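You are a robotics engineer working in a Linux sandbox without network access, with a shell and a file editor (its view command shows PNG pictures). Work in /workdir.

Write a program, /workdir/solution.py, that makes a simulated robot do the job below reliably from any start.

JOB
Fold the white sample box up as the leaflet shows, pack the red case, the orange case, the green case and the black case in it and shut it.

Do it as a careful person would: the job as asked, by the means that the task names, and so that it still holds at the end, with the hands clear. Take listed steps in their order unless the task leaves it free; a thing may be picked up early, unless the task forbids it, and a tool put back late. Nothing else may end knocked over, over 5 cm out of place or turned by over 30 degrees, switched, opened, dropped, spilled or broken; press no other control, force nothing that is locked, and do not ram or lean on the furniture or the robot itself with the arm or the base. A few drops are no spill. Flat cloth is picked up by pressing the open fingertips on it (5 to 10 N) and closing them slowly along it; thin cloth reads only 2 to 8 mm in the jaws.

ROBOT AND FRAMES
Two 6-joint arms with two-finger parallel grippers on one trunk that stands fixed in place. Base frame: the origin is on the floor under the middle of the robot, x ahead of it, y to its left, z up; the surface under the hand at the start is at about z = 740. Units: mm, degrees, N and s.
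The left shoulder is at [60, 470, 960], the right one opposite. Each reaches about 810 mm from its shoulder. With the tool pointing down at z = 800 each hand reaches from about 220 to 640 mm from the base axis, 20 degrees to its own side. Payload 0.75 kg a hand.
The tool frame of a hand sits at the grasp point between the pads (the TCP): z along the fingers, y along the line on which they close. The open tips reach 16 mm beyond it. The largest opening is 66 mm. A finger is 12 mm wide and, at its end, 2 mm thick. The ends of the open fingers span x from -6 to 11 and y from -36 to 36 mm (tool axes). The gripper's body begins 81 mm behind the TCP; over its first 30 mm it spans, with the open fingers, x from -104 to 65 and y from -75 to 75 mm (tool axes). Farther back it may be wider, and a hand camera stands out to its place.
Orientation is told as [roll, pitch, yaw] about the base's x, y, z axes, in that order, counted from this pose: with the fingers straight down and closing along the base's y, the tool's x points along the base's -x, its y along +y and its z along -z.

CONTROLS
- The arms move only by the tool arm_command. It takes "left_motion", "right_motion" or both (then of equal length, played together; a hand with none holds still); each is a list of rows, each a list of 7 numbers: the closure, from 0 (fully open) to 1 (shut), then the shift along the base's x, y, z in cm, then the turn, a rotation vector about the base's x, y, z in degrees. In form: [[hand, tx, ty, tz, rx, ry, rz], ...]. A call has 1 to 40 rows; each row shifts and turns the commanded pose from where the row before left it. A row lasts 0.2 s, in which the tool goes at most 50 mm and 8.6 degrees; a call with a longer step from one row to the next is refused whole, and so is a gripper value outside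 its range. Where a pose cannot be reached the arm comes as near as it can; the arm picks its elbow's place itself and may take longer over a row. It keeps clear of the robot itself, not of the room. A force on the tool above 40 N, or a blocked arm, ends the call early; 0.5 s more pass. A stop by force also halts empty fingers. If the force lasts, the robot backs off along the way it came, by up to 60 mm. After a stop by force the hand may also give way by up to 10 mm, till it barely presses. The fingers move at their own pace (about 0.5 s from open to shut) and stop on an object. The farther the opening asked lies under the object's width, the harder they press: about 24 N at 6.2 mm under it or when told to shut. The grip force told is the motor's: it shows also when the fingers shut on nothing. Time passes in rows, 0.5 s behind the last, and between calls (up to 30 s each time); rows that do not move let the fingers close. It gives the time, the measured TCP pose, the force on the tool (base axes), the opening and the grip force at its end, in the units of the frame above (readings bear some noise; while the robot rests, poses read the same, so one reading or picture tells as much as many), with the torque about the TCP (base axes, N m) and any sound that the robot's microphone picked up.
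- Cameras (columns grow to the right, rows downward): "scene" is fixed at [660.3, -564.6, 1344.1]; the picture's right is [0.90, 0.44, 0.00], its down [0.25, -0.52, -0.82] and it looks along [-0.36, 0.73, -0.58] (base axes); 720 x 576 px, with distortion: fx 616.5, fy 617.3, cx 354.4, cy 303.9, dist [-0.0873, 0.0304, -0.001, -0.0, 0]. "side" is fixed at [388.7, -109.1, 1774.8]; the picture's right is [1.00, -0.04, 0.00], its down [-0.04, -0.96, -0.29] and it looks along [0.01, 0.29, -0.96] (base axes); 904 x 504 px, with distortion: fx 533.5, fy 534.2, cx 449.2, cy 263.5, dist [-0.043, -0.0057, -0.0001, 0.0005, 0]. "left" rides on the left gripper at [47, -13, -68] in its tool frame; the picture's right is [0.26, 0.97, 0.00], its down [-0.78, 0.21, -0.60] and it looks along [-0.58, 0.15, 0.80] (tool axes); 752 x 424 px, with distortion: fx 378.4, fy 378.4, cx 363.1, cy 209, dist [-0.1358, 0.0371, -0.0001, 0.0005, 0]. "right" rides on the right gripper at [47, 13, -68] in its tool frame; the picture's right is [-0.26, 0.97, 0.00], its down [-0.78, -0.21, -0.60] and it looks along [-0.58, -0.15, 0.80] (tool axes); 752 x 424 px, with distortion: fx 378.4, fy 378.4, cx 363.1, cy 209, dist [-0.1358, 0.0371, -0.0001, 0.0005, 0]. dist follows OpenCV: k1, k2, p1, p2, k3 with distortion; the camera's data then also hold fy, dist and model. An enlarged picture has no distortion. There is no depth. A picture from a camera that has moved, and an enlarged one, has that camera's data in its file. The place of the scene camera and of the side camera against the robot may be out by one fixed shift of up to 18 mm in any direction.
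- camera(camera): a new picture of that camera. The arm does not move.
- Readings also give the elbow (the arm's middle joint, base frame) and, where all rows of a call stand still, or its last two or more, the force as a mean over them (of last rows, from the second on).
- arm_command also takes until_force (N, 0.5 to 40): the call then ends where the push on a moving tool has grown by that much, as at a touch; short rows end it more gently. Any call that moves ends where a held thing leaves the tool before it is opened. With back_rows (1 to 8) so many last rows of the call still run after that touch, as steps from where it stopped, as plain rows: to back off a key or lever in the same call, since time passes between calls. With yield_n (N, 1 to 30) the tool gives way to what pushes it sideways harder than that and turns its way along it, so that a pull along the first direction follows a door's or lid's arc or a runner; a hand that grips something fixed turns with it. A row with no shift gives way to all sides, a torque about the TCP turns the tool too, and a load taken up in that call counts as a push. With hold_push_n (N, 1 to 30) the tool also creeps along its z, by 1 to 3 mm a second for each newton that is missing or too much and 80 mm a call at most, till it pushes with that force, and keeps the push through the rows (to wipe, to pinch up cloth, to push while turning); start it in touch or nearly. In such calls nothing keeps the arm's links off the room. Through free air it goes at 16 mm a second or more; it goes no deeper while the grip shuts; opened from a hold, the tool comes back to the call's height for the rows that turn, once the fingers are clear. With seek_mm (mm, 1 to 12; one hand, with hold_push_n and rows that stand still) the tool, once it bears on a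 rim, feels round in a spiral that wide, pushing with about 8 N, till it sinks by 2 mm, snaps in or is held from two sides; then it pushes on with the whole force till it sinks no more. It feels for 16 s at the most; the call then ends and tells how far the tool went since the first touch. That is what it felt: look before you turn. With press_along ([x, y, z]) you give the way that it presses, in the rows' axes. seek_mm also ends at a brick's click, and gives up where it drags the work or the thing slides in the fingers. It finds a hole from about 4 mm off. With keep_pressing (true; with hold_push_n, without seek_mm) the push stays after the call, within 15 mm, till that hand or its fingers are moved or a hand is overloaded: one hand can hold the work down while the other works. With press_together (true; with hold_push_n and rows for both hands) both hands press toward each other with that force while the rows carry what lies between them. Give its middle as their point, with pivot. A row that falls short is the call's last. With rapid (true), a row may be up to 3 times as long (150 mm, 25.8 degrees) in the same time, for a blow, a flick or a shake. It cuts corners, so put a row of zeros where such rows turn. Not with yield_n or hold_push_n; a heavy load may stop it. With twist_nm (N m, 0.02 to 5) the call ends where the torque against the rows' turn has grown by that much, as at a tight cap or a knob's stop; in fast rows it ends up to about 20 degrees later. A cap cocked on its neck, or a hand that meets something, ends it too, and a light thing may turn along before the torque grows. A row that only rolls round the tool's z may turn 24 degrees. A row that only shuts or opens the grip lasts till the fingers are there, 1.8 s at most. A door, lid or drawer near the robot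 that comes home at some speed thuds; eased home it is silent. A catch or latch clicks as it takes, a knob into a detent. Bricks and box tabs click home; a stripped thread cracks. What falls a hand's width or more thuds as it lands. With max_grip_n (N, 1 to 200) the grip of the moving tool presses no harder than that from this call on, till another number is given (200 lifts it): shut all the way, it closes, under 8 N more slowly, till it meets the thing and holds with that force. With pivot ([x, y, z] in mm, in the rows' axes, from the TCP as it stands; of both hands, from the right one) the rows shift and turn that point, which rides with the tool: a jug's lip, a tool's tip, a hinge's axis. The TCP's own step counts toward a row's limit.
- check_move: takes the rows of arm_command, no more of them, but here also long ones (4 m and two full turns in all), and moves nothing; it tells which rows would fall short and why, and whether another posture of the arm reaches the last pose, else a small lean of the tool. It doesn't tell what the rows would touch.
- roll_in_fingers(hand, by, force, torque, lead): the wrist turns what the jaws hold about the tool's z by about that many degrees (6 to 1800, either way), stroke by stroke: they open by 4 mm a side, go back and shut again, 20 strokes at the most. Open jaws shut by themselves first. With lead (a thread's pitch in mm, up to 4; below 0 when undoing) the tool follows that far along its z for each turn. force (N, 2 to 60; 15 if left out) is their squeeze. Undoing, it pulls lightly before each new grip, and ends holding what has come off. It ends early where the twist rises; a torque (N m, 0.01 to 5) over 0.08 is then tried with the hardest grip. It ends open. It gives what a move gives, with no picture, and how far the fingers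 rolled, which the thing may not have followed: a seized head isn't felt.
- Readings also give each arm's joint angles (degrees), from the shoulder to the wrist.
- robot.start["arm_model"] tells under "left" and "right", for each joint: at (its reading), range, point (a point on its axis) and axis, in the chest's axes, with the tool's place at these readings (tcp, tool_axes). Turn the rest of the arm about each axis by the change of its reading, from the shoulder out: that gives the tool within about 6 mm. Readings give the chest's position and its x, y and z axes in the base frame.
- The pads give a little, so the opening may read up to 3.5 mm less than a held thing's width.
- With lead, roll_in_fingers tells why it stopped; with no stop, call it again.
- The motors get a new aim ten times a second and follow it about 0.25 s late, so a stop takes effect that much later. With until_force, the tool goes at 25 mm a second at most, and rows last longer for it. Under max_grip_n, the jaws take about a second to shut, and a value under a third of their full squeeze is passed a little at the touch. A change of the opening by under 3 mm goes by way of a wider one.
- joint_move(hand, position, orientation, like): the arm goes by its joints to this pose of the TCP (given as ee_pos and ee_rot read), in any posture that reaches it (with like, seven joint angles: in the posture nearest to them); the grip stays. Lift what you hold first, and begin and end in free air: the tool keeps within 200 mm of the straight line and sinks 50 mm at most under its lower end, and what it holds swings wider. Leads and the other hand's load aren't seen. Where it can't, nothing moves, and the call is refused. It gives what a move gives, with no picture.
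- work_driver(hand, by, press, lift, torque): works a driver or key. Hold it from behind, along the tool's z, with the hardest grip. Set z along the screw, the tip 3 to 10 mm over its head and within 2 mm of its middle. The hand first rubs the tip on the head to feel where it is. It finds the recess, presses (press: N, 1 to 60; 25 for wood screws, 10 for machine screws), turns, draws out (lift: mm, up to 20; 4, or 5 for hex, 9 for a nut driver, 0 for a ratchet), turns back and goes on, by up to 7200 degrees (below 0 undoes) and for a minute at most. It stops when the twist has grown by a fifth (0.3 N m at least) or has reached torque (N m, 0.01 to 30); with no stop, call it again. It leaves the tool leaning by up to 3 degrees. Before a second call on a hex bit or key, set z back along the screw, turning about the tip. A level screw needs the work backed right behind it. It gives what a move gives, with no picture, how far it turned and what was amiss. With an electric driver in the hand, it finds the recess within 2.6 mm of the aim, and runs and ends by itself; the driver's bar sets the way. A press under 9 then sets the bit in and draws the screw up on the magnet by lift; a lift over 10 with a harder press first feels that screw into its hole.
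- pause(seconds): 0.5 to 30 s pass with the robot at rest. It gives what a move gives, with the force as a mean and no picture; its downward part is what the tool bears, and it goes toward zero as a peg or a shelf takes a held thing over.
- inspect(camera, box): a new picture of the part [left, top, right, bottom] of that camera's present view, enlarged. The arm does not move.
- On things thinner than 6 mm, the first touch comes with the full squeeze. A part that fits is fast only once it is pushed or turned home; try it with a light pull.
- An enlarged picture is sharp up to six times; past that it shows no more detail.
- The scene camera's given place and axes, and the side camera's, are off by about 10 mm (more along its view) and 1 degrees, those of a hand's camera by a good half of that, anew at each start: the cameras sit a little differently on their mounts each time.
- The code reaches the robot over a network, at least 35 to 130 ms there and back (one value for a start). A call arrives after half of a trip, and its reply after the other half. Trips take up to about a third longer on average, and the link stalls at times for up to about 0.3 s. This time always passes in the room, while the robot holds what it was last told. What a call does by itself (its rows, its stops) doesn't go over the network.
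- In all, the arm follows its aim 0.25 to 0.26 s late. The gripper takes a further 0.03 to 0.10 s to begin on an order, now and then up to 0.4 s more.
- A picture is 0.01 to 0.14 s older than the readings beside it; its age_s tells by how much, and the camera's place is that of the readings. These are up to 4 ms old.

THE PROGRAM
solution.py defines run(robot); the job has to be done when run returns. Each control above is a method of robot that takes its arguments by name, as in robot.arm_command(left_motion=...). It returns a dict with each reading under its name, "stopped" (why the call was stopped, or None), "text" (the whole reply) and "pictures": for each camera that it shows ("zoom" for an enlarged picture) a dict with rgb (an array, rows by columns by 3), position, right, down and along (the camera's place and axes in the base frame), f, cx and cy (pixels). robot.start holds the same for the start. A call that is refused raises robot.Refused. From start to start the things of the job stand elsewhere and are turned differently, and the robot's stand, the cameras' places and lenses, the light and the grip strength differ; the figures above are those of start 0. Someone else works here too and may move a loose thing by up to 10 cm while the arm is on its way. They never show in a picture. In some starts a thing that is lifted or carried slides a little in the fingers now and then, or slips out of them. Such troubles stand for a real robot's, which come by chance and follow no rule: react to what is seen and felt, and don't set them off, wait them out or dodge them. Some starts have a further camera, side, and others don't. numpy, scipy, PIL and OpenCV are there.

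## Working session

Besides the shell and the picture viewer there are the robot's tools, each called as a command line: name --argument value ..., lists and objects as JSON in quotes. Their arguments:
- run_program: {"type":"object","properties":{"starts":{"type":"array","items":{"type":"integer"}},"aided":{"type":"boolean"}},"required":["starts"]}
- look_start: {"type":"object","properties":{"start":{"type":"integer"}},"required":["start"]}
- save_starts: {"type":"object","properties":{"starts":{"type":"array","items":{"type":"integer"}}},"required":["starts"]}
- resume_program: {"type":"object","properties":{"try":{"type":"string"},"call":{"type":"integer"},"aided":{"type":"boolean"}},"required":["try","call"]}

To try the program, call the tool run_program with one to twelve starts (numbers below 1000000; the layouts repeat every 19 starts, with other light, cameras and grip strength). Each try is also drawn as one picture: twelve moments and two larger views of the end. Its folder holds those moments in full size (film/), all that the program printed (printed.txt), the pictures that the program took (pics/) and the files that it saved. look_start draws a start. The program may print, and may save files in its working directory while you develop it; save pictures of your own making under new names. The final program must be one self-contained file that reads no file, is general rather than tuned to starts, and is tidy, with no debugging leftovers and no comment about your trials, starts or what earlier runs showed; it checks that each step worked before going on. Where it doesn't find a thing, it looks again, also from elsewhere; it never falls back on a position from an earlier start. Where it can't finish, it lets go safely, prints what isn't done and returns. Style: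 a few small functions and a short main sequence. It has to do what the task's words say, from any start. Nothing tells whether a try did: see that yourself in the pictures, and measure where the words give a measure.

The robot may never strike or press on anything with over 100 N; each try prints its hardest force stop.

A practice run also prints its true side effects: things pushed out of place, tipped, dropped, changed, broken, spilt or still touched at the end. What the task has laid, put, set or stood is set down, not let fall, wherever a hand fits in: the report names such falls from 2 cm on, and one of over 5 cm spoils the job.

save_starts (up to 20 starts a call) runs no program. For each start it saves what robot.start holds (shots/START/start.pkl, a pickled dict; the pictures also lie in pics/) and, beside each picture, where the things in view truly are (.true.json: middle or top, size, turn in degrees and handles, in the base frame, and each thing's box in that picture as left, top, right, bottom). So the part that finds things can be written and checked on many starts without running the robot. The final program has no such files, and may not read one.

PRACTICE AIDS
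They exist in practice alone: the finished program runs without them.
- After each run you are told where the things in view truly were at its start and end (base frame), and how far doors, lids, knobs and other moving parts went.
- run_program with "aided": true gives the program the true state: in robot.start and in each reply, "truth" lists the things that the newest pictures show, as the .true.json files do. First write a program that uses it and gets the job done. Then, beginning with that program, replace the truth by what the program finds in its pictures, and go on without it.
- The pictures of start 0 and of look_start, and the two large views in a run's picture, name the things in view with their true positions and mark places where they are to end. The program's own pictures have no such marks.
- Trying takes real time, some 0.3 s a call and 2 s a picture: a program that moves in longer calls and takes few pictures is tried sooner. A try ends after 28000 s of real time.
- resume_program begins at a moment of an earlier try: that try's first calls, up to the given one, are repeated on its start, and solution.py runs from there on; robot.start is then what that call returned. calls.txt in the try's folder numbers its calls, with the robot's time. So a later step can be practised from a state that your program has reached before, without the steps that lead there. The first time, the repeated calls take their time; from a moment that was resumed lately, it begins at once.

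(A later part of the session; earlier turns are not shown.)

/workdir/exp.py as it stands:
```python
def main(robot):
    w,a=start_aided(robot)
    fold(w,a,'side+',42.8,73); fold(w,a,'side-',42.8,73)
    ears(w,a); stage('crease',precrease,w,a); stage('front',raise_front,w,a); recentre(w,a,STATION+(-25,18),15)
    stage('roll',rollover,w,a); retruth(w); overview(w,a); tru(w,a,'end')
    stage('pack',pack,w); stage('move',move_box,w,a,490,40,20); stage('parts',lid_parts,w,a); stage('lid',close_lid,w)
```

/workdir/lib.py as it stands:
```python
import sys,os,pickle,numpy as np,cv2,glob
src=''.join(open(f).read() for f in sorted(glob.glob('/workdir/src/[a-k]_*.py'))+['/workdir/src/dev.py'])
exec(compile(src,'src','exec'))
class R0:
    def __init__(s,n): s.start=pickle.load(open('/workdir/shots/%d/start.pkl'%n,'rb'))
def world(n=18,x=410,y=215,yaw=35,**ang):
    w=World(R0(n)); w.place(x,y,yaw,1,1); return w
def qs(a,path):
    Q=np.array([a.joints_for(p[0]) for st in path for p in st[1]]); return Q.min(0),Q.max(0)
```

View /workdir/v/m.png

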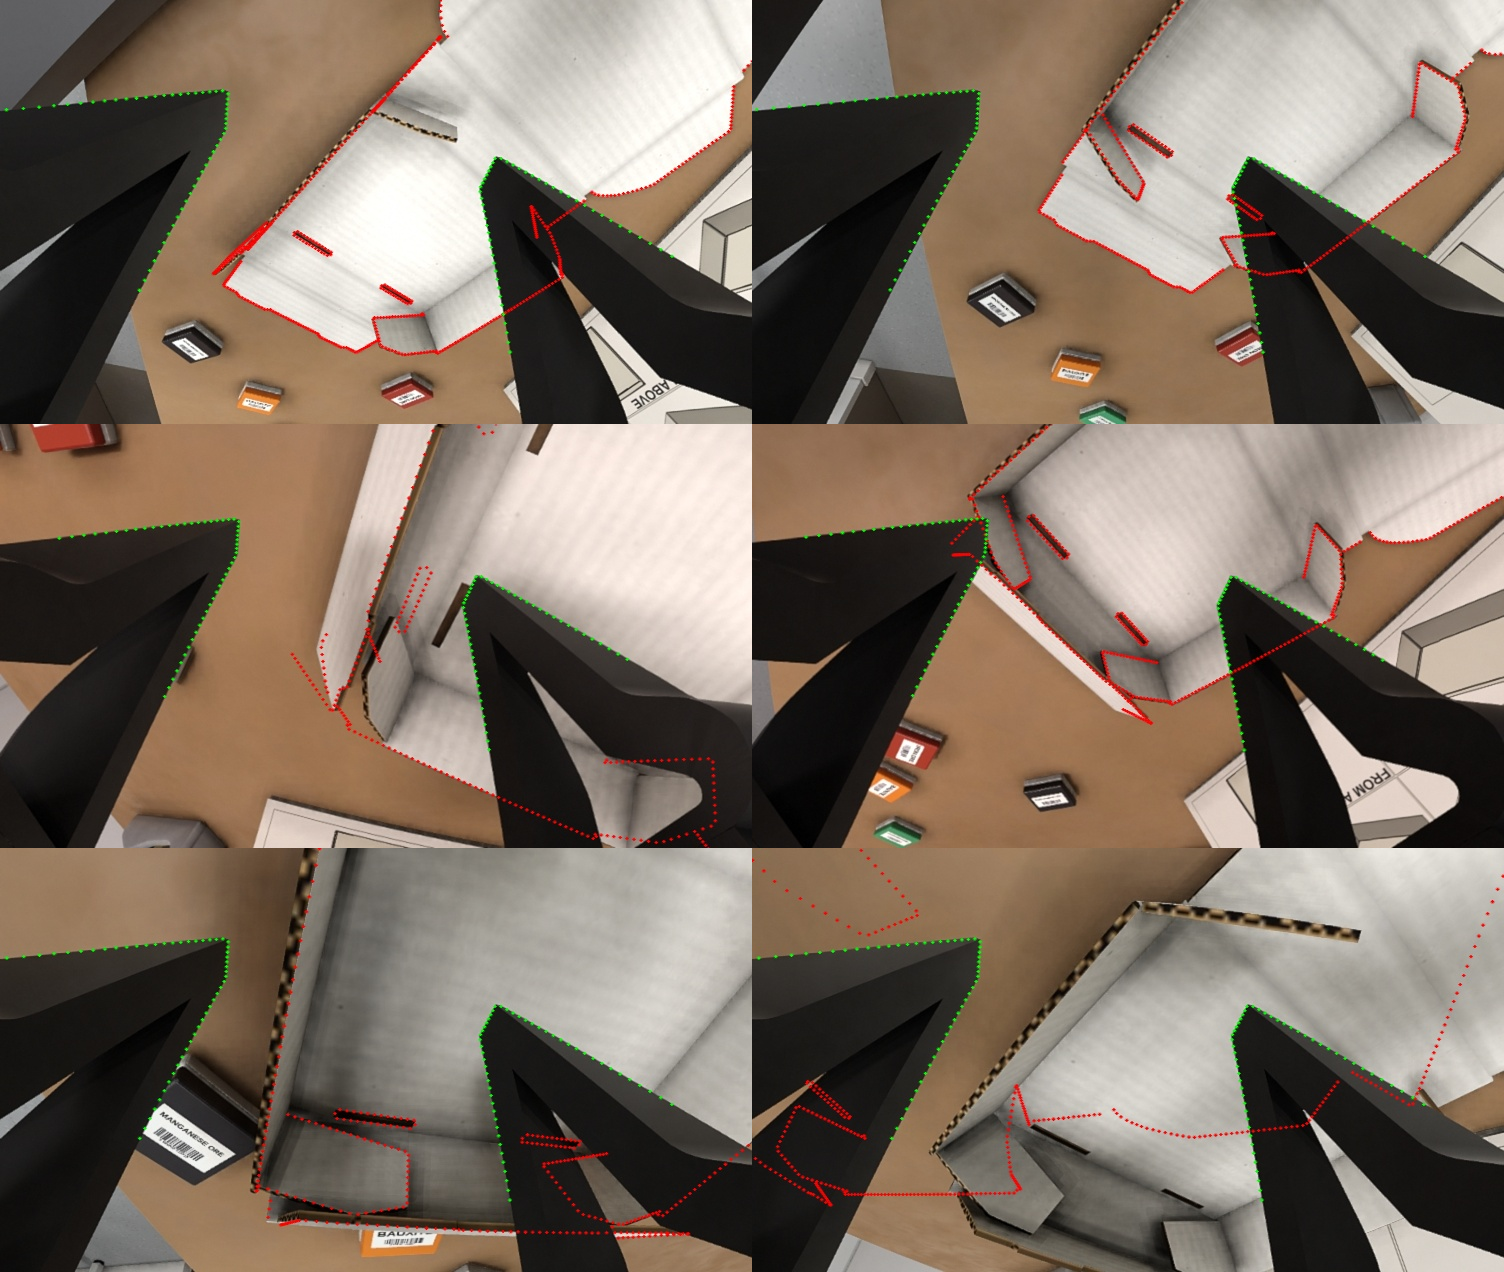

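```bash
cd /workdir && wc -l src/*.py exp.py lib.py mock.py && cat src/a_geo.py src/b_arm.py src/c_box.py
```

```text
   76 src/a_geo.py
  216 src/b_arm.py
  116 src/c_box.py
  214 src/d_see.py
  273 src/dev.py
   26 src/dev0.py
  163 src/e_fold.py
   26 src/kin0.py
  111 src/model0.py
    6 exp.py
    9 lib.py
   35 mock.py
 1271 total
import re

import cv2
import numpy as np

X, Y, Z = np.eye(3)
DOWN = np.diag([-1., 1., -1.])


# ---------------------------------------------------------------- geometry
def turn(vector):
    """Rotation matrix of a rotation vector in degrees."""
    return cv2.Rodrigues(np.radians(np.asarray(vector, float)))[0]


def turn_of(rotation):
    """Rotation vector in degrees of a rotation matrix."""
    return np.degrees(cv2.Rodrigues(np.ascontiguousarray(rotation))[0].ravel())


def frame(rotation=np.eye(3), origin=(0, 0, 0)):
    out = np.eye(4)
    out[:3, :3], out[:3, 3] = rotation, origin
    return out


def apply(pose, points):
    return np.asarray(points, float) @ pose[:3, :3].T + pose[:3, 3]


def about(point, vector):
    """Rigid turn by a rotation vector about a point."""
    rotation = turn(vector)
    return frame(rotation, point - rotation @ point)


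def shifted(pose, shift):
    return frame(pose[:3, :3], pose[:3, 3] + shift)


def gap(a, b):
    """Shift and turn that lead from pose a to pose b."""
    return np.r_[b[:3, 3] - a[:3, 3], turn_of(b[:3, :3] @ a[:3, :3].T)]


def advance(pose, step):
    return frame(turn(step[3:]) @ pose[:3, :3], pose[:3, 3] + step[:3])


def unit(v):
    return v / (np.linalg.norm(v, axis=-1, keepdims=True) + 1e-12)


def wrap(angle):
    return (angle + 180) % 360 - 180


def sin(angle):
    return np.sin(np.radians(angle))


def cos(angle):
    return np.cos(np.radians(angle))


def heading(v):
    return np.degrees(np.arctan2(v[1], v[0]))


def hand_pose(point, along, across):
    """Hand at a point, its fingers pointing along one direction and closing along another."""
    z = unit(np.asarray(along, float))
    y = unit(across - z * (z @ across))
    return frame(np.array([np.cross(y, z), y, z]).T, point)


# ---------------------------------------------------------------- arms
UPPER, FORE, HAND, KINK = 305.94, 300., 200., 11.31
OPEN = 66.
TIP = frame(origin=(2.7, 0, 16.5))          # middle of the fingertips' edges in the tool frame
LOW = np.array([-170, -95, 22, -168, 8, -168])
HIGH = np.array([170, 66, 170, 168, 121, 168])
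SOFTNESS = np.array([.5, .17, .19, 1.5, .7, 1.5])      # degrees per N m
ARM_SIGMA = np.r_[.7, 1, 1, 2.5, 2.5, 2.5, .1, .2, 3, 3, 3, 7, 7, 12, .6, .6, .6]


def links(shoulder, q):
    """Joint points, joint axes and tool pose of an arm at joint angles q."""
    waist = turn(Z * q[0])
    fore = waist @ turn(Y * (q[1] + q[2]))
    rolled = fore @ turn(Z * q[3])
    tool = rolled @ turn(Y * q[4]) @ turn(Z * q[5])
    elbow = shoulder + UPPER * waist @ [sin(q[1] + KINK), 0, cos(q[1] + KINK)]
    wrist = elbow + FORE * fore[:, 2]
    points = np.array([shoulder, shoulder, elbow, wrist, wrist, wrist])
    axes = np.array([Z, waist[:, 1], waist[:, 1], fore[:, 2], rolled[:, 1], tool[:, 2]])
    return points, axes, frame(tool, wrist + HAND * tool[:, 2])


def solve_joints(shoulder, tool):
    """Joint angles for a tool pose; beyond its reach the arm comes out straight."""
    w = tool[:3, 3] - HAND * tool[:3, 2] - shoulder
    d = np.clip(np.linalg.norm(w), 50, UPPER + FORE - .01)
    slope = heading([w[2], np.hypot(w[0], w[1])])
    upper = slope - np.degrees(np.arccos((UPPER ** 2 + d * d - FORE ** 2) / (2 * UPPER * d)))
    fore = slope + np.degrees(np.arccos((FORE ** 2 + d * d - UPPER ** 2) / (2 * FORE * d)))
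    m = (turn(Z * heading(w)) @ turn(Y * fore)).T @ tool[:3, :3]
    return np.array([heading(w), upper - KINK, fore - upper + KINK, heading(m[:, 2]),
                     np.degrees(np.arccos(np.clip(m[2, 2], -1, 1))), heading([-m[2, 0], m[2, 1]])])


def weight_torques(q):
    """Rough torque of the arm's own weight about each joint."""
    points, axes, tool = links(np.zeros(3), q)
    masses = np.array([points[2], points[3], apply(tool, [-15, 0, -110])])
    carried = np.array([[0, 0, 0], [.9, .5, .8], [0, .5, .8], [0, 0, .8], [0, 0, .8], [0, 0, .8]])
    lever = carried @ masses - carried.sum(1)[:, None] * points
    return np.einsum('ij,ij->i', axes, np.cross(lever, -Z)) / 100


def giving(shoulder, q, force):
    """How far each joint gives way when the fingertips push with this force."""
    points, axes, tool = links(shoulder, q)
    return SOFTNESS * (np.cross(axes, apply(tool, TIP[:3, 3]) - points) @ force) / 1000


class Failed(Exception):
    """A step of the job did not work."""


class Arm:
    """One arm: its calibrated fingertip pose, and moves that allow for sag and friction."""

    def __init__(self, robot, side, errors):
        self.robot, self.side, self.errors = robot, side, errors
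        self.sign = 1 if side == 'left' else -1
        self.shoulder = np.array([60., 470. * self.sign, 960.])
        self.servo = np.array([[0, 0, .25, 0], [0, .2, .4, .1], [0, .15, .3, .08],
                               [0, .9, .35, 0], [0, .25, .35, 0], [0, .8, .35, 0]])
        self.servo_cov = np.array([np.diag([.3, g, .15, h]) ** 2 for g, h in
                                   [(0, 0), (.07, .03), (.1, .04), (.4, .1), (.3, .1), (.8, .1)]])
        self.read(robot.start)
        self.mount = np.linalg.inv(self.reading) @ camera_pose(robot.start['pictures'][side])
        self.way, self.grip = np.zeros(6), OPEN
        self.resync()

    def read(self, reply):
        roll, pitch, yaw = reply[self.side + '_ee_rot']
        rotation = turn(Z * yaw) @ turn(Y * pitch) @ turn(X * roll) @ DOWN
        self.reading = frame(rotation, reply[self.side + '_ee_pos'])
        self.q = solve_joints(self.shoulder, self.reading)
        self.width = reply[self.side + '_gripper_width']
        self.squeeze = reply[self.side + '_gripper_force']
        self.force = np.array(reply[self.side + '_contact_force'])

    def resync(self):
        """Take the arm's aim to be the one that would hold it where it is."""
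        self.way, self.goal, self.push = np.zeros(6), self.q, np.zeros(3)
        self.aim = links(self.shoulder, self.q - self.lag(self.q, self.way))[2]

    def true_tool(self, q, errors=None):
        e = self.errors if errors is None else errors
        bent = q + e[:6] + np.r_[0, e[6:8], 0, 0, 0] * weight_torques(q)
        return shifted(links(self.shoulder, bent)[2], e[8:11])

    def true_mount(self, errors=None):
        e = self.errors if errors is None else errors
        return self.mount @ frame(turn(e[14:17]), e[11:14])

    @property
    def tip(self):
        return self.true_tool(self.q) @ TIP

    def joints_for(self, tip):
        e = self.errors
        q = solve_joints(self.shoulder, shifted(tip @ np.linalg.inv(TIP), -e[8:11])) - e[:6]
        return q - np.r_[0, e[6:8], 0, 0, 0] * weight_torques(q)

    def slack(self, tip):
        """How far in degrees the joints stay from their limits at this fingertip pose."""
        q = self.joints_for(tip)
        return min((q - LOW).min(), (HIGH - q).min())

    def lag_terms(self, q, way):
        load = weight_torques(q)
        return np.c_[np.ones(6), load, -way, -way * abs(load)]

    def lag(self, q, way):
        """How far each joint stays off its aim after moving the given way."""
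        return (self.lag_terms(q, way) * self.servo).sum(1)

    def learn(self, moved):
        seen = wrap(self.q - solve_joints(self.shoulder, self.aim)) - self.lag(self.q, self.way)
        for j, h in enumerate(self.lag_terms(self.q, self.way)):
            if moved[j] and abs(seen[j]) < 2.5:
                cov = self.servo_cov[j] + np.diag([.08, 0, .03, 0]) ** 2
                gain = cov @ h / (h @ cov @ h + .15 ** 2)
                self.servo[j] += gain * seen[j]
                self.servo_cov[j] = cov - np.outer(gain, h @ cov)

    def rows_for(self, path, grips, pushes):
        """Command rows that carry the joints along a path, and the point of the path that each row aims at."""
        rows, aims, last = [], [], self.goal.copy()
        for k, (q, grip, push) in enumerate(zip(path, grips, pushes)):
            moving = abs(q - last) > .12
            self.way = np.where(moving, np.sign(q - last), self.way)
            last, give = np.where(moving, q, last), giving(self.shoulder, q, push)
            self.way[1:3] = np.where(abs(give) > .15, np.sign(give), self.way)[1:3]
            rows += self.rows_to(q - self.lag(q, self.way) + give, grip)
            aims += [k] * (len(rows) - len(aims))
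        self.goal, self.push = path[-1], pushes[-1]
        return rows, aims

    def rows_to(self, joints, grip):
        aim = links(self.shoulder, joints)[2]
        step, self.aim = gap(self.aim, aim), aim
        self.grip = grip
        count = int(max(np.linalg.norm(step[:3]) / 49, np.linalg.norm(step[3:]) / 8.4)) + 1
        row = np.r_[np.clip(1 - grip / OPEN, 0, 1), step[:3] / 10 / count, step[3:] / count]
        return [row.tolist()] * count

    def send(self, rows, **options):
        """Play the rows; gives the row at which something left the fingers, if it did."""
        for first in range(0, len(rows), 40):
            self.reply = self.robot.arm_command(**{self.side + '_motion': rows[first:first + 40]}, **options)
            self.read(self.reply)
            stop = self.reply['stopped']
            if stop:
                self.resync()
                if 'left the tool' not in stop:
                    raise Failed(f'the {self.side} arm was {stop}')
                row = re.search(r'row (\d+)', stop)
                return first + int(row[1]) - 1 if row else min(first + 40, len(rows)) - 1

    def follow(self, tips, grip=None, speed=100., push=(0, 0, 0), free=True, **options):
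        """Lead the fingertips through poses along straight lines, at about this many mm a second."""
        widths = np.broadcast_to(self.grip if grip is None else grip, len(tips))
        path, grips, pushes, force = [], [], [], self.push
        pose, width = self.true_tool(self.goal) @ TIP, self.grip if np.ndim(grip) else widths[0]
        for tip, end_width, end_force in zip(tips, widths, np.broadcast_to(push, (len(tips), 3))):
            step = gap(pose, tip)
            count = int(np.ceil(max(np.linalg.norm(step[:3]), 4 * np.linalg.norm(step[3:]), .1,
                                    np.linalg.norm(end_force - force), abs(end_width - width)) / (speed * .2)))
            for share in np.arange(1, count + 1) / count:
                path.append(self.joints_for(advance(pose, step * share)))
                grips.append(width + (end_width - width) * share)
                pushes.append(force + (end_force - force) * share)
            pose, width, force = tip, end_width, end_force
        self.run(path, grips, pushes, free and not np.any(pushes), **options)

    def run(self, path, grips, pushes, free, **options):
        if (np.array(path) < LOW - 4).any() or (np.array(path) > HIGH + 4).any():
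            raise Failed(f'the {self.side} arm cannot reach that far')
        before = self.q
        rows, aims = self.rows_for(path, grips, pushes)
        row = self.send(rows, **options)
        if row is not None:
            rest = max(aims[row], 1) if len(path) > 1 else 0
            self.run(path[rest:], grips[rest:], pushes[rest:], False, **options)
        elif free:
            recent = path[-1] - ([before] + path)[max(len(path) - 4, 0)]
            self.learn((recent * self.way > .4) & ((self.q - before) * self.way > .3))

    def swing(self, tip, grip=None):
        """Go to a pose through free air, all joints turning evenly."""
        start, end = self.goal, self.joints_for(tip)
        travel = gap(links(self.shoulder, start)[2], links(self.shoulder, end)[2])
        count = int(max(np.linalg.norm(travel[:3]) / 32, abs(end - start).max() / 9, np.linalg.norm(travel[3:]) / 6.5)) + 1
        path = [start + (end - start) * k / count for k in range(1, count + 1)]
        self.run(path, [self.grip if grip is None else grip] * count, np.zeros((count, 3)), True)

    def settle(self, tip, within=1.2, tries=4):
        """Correct what friction left over until the fingertips are at the pose."""
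        goal = self.joints_for(tip)
        for _ in range(tries):
            left = gap(self.tip, tip)
            if np.linalg.norm(left[:3]) < within and np.linalg.norm(left[3:]) < 1.5:
                break
            short, aim = goal - self.q, solve_joints(self.shoulder, self.aim)
            moving = abs(short) > [.06, .07, .07, .2, .15, .4]
            way = np.where(moving, np.sign(short), self.way)
            reverse = self.lag(goal, self.way) - self.lag(goal, way)
            self.way, before = way, self.q
            self.send(self.rows_to(aim + short * moving + .8 * reverse, self.grip))
            self.learn((self.q - before) * way > .3)
        self.goal = goal if abs(goal - self.q).max() < .5 else self.q

    def go(self, tip, grip=None, speed=120., within=1.2):
        self.follow([tip], grip, speed)
        self.settle(tip, within)


# ---------------------------------------------------------------- the box: panels of the flat blank, in mm
# The box frame sits in the middle of the bottom: x across, y toward the lid, z up.
HALF = 1.5                                  # half the card's thickness
TABLE = 740.


def mirror(points):
    return [(-x, y) for x, y in points][::-1]


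def both(points):
    return points + mirror(points)


SIDE = [(86.5, -66), (129.3, -66), (129.3, 66), (86.5, 66)]
FRONT_EAR = [(90, -65.7), (90, -120.9), (117.3, -120.9), (127.1, -101.5), (127.1, -65.7)]
BACK_EAR = [(127.1, 65.7), (127.1, 97), (117.3, 116.6), (90, 116.6), (90, 65.7)]
WING = [(81.8, 119.3), (88.5, 120.6), (95.5, 125.3), (102, 132), (110, 144.5), (116.4, 157.2), (116.4, 220.3),
        (81.8, 233.8)]
PANELS = {  # name: parent, point on the crease, axis of the crease, outline
    'bottom': (None, (0, 0), (0, 0), both([(86.5, -69), (86.5, 69)])),
    'side+': ('bottom', (86.5, 0), (0, -1), SIDE),
    'side-': ('bottom', (-86.5, 0), (0, 1), mirror(SIDE)),
    'front ear+': ('side+', (108, -65.7), (-1, 0), FRONT_EAR),
    'front ear-': ('side-', (-108, -65.7), (-1, 0), mirror(FRONT_EAR)),
    'back ear+': ('side+', (108, 65.7), (1, 0), BACK_EAR),
    'back ear-': ('side-', (-108, 65.7), (1, 0), mirror(BACK_EAR)),
    'front': ('bottom', (0, -69), (-1, 0), both([(87.7, -112.5), (87.7, -69)])),
    'rim': ('front', (0, -112.1), (-1, 0), both([(83, -118.8), (83.3, -112.1)])),
    'inner': ('rim', (0, -118.8), (-1, 0), both([(80.4, -159.2), (83, -118.8)])),
    'back': ('bottom', (0, 69), (1, 0), both([(86, 69), (86, 112.3)])),
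    'lid': ('back', (0, 112.1), (1, 0), both([(82, 112.1), (82, 240)])),
    'wing+': ('lid', (81.8, 186), (0, -1), WING),
    'wing-': ('lid', (-81.8, 186), (0, 1), mirror(WING)),
    'flap': ('lid', (0, 239.8), (1, 0), both([(77, 239.8), (64.7, 275.3)])),
}
NAMES = list(PANELS)
CUT_EDGES = {
    'side+': SIDE, 'front ear+': FRONT_EAR, 'back ear+': BACK_EAR, 'wing+': WING,
    'front': [(87.7, -112.5), (87.7, -74)],
    'inner': [(0, -159.2), (30, -159.2), (32, -162.3), (63, -162.3), (65, -159.2), (80.4, -159.2), (83, -119)],
    'back': [(86, 69), (86, 112.3)],
    'flap': [(77, 240.5), (64.7, 275.3), (0, 275.3)],
    'bottom': [(29, -64.7), (29, -59.4), (66, -59.4), (66, -64.7), (29, -64.7)],
}


def points_along(line, spacing):
    """Evenly spaced points on a polyline, each with the line's direction."""
    out = []
    for a, b in zip(np.array(line[:-1], float), np.array(line[1:], float)):
        count = int(round((np.linalg.norm(b - a) - 1.5) / spacing))
        out += [np.r_[a + (b - a) * (k + .5) / count, unit(b - a)] for k in range(count)]
    return out


def ancestry(name):
    return [] if name == 'bottom' else ancestry(PANELS[name][0]) + [name]


EDGES = np.array([np.r_[NAMES.index(panel), point] for name, line in CUT_EDGES.items()
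                  for panel, cut in ((name, line), (name.replace('+', '-'), mirror(line)))
                  for point in points_along(cut, 3.)])
CARRIED_BY = np.array([[crease in ancestry(name) for crease in NAMES[1:]] for name in NAMES])


def crease(name):
    """Point on a panel's crease and the crease's axis, in the flat blank."""
    return np.r_[PANELS[name][1], 0.], np.r_[PANELS[name][2], 0.]


def panel_frames(pose, angles):
    frames = [pose]
    for name, angle in zip(NAMES[1:], angles):
        point, axis = crease(name)
        frames.append(frames[NAMES.index(PANELS[name][0])] @ about(point, axis * angle))
    return np.array(frames)


def hidden(frames, eye, points, owners):
    """Which points some other panel hides from the eye."""
    out = np.zeros(len(points), bool)
    for k, name in enumerate(NAMES):
        back = np.linalg.inv(frames[k])
        e, p, outline = apply(back, eye), apply(back, points), np.array(PANELS[name][3])
        face = np.sign(e[2]) * HALF
        share = (e[2] - face) / (e[2] - p[:, 2] + 1e-9)
        offset = (e[:2] + share[:, None] * (p[:, :2] - e[:2]))[:, None] - outline
        side = unit(np.roll(outline, -1, 0) - outline)
        inside = (offset[..., 1] * side[:, 0] - offset[..., 0] * side[:, 1]).min(1) > -1
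        out |= inside & (share > 0) & ((p[:, 2] - face) * np.sign(e[2]) < -.7) & (owners != k)
    return out


def box_edges(frames, camera):
    """Visible points on the cut edges: panel, place, direction along the edge, direction off the card."""
    k, eye = EDGES[:, 0].astype(int), camera[:3, 3]
    face = HALF * np.sign(np.einsum('ij,ij->i', eye - frames[:, :3, 3], frames[:, :3, 2]))[k]
    points = np.einsum('nij,nj->ni', frames[k, :3, :3], np.c_[EDGES[:, 1:3], face]) + frames[k, :3, 3]
    along = np.einsum('nij,nj->ni', frames[k, :3, :2], EDGES[:, 3:5])
    outward = np.cross(along, frames[k, :3, 2])
    seen = ~hidden(frames, eye, points, k) & ((points - eye) @ camera[:3, 2] > 20)
    return k[seen], points[seen], along[seen], outward[seen]


def finger_edges(width):
    """Points on the fingers' outlines in the tool frame: place, direction along, direction into the finger."""
    near, far = np.array([7.7, .6, 16.5]), np.array([-2.3, 0, 16.5])
    lines = [([far, near - .6 * Y], 1., -Z + .3 * Y), ([near, near + [7.6, 18.8, -40]], 2., -X - Y),
             ([far, far + [-14.8, 4, -40]], 2., X + Y)]
    out = np.array([np.r_[p, inward] for line, spacing, inward in lines for p in points_along(line, spacing)])
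    out[:, 1] += width / 2
    out = np.r_[out, out * np.tile([1, -1, 1], 3)]
    return out[:, :3], out[:, 3:6], out[:, 6:]
```

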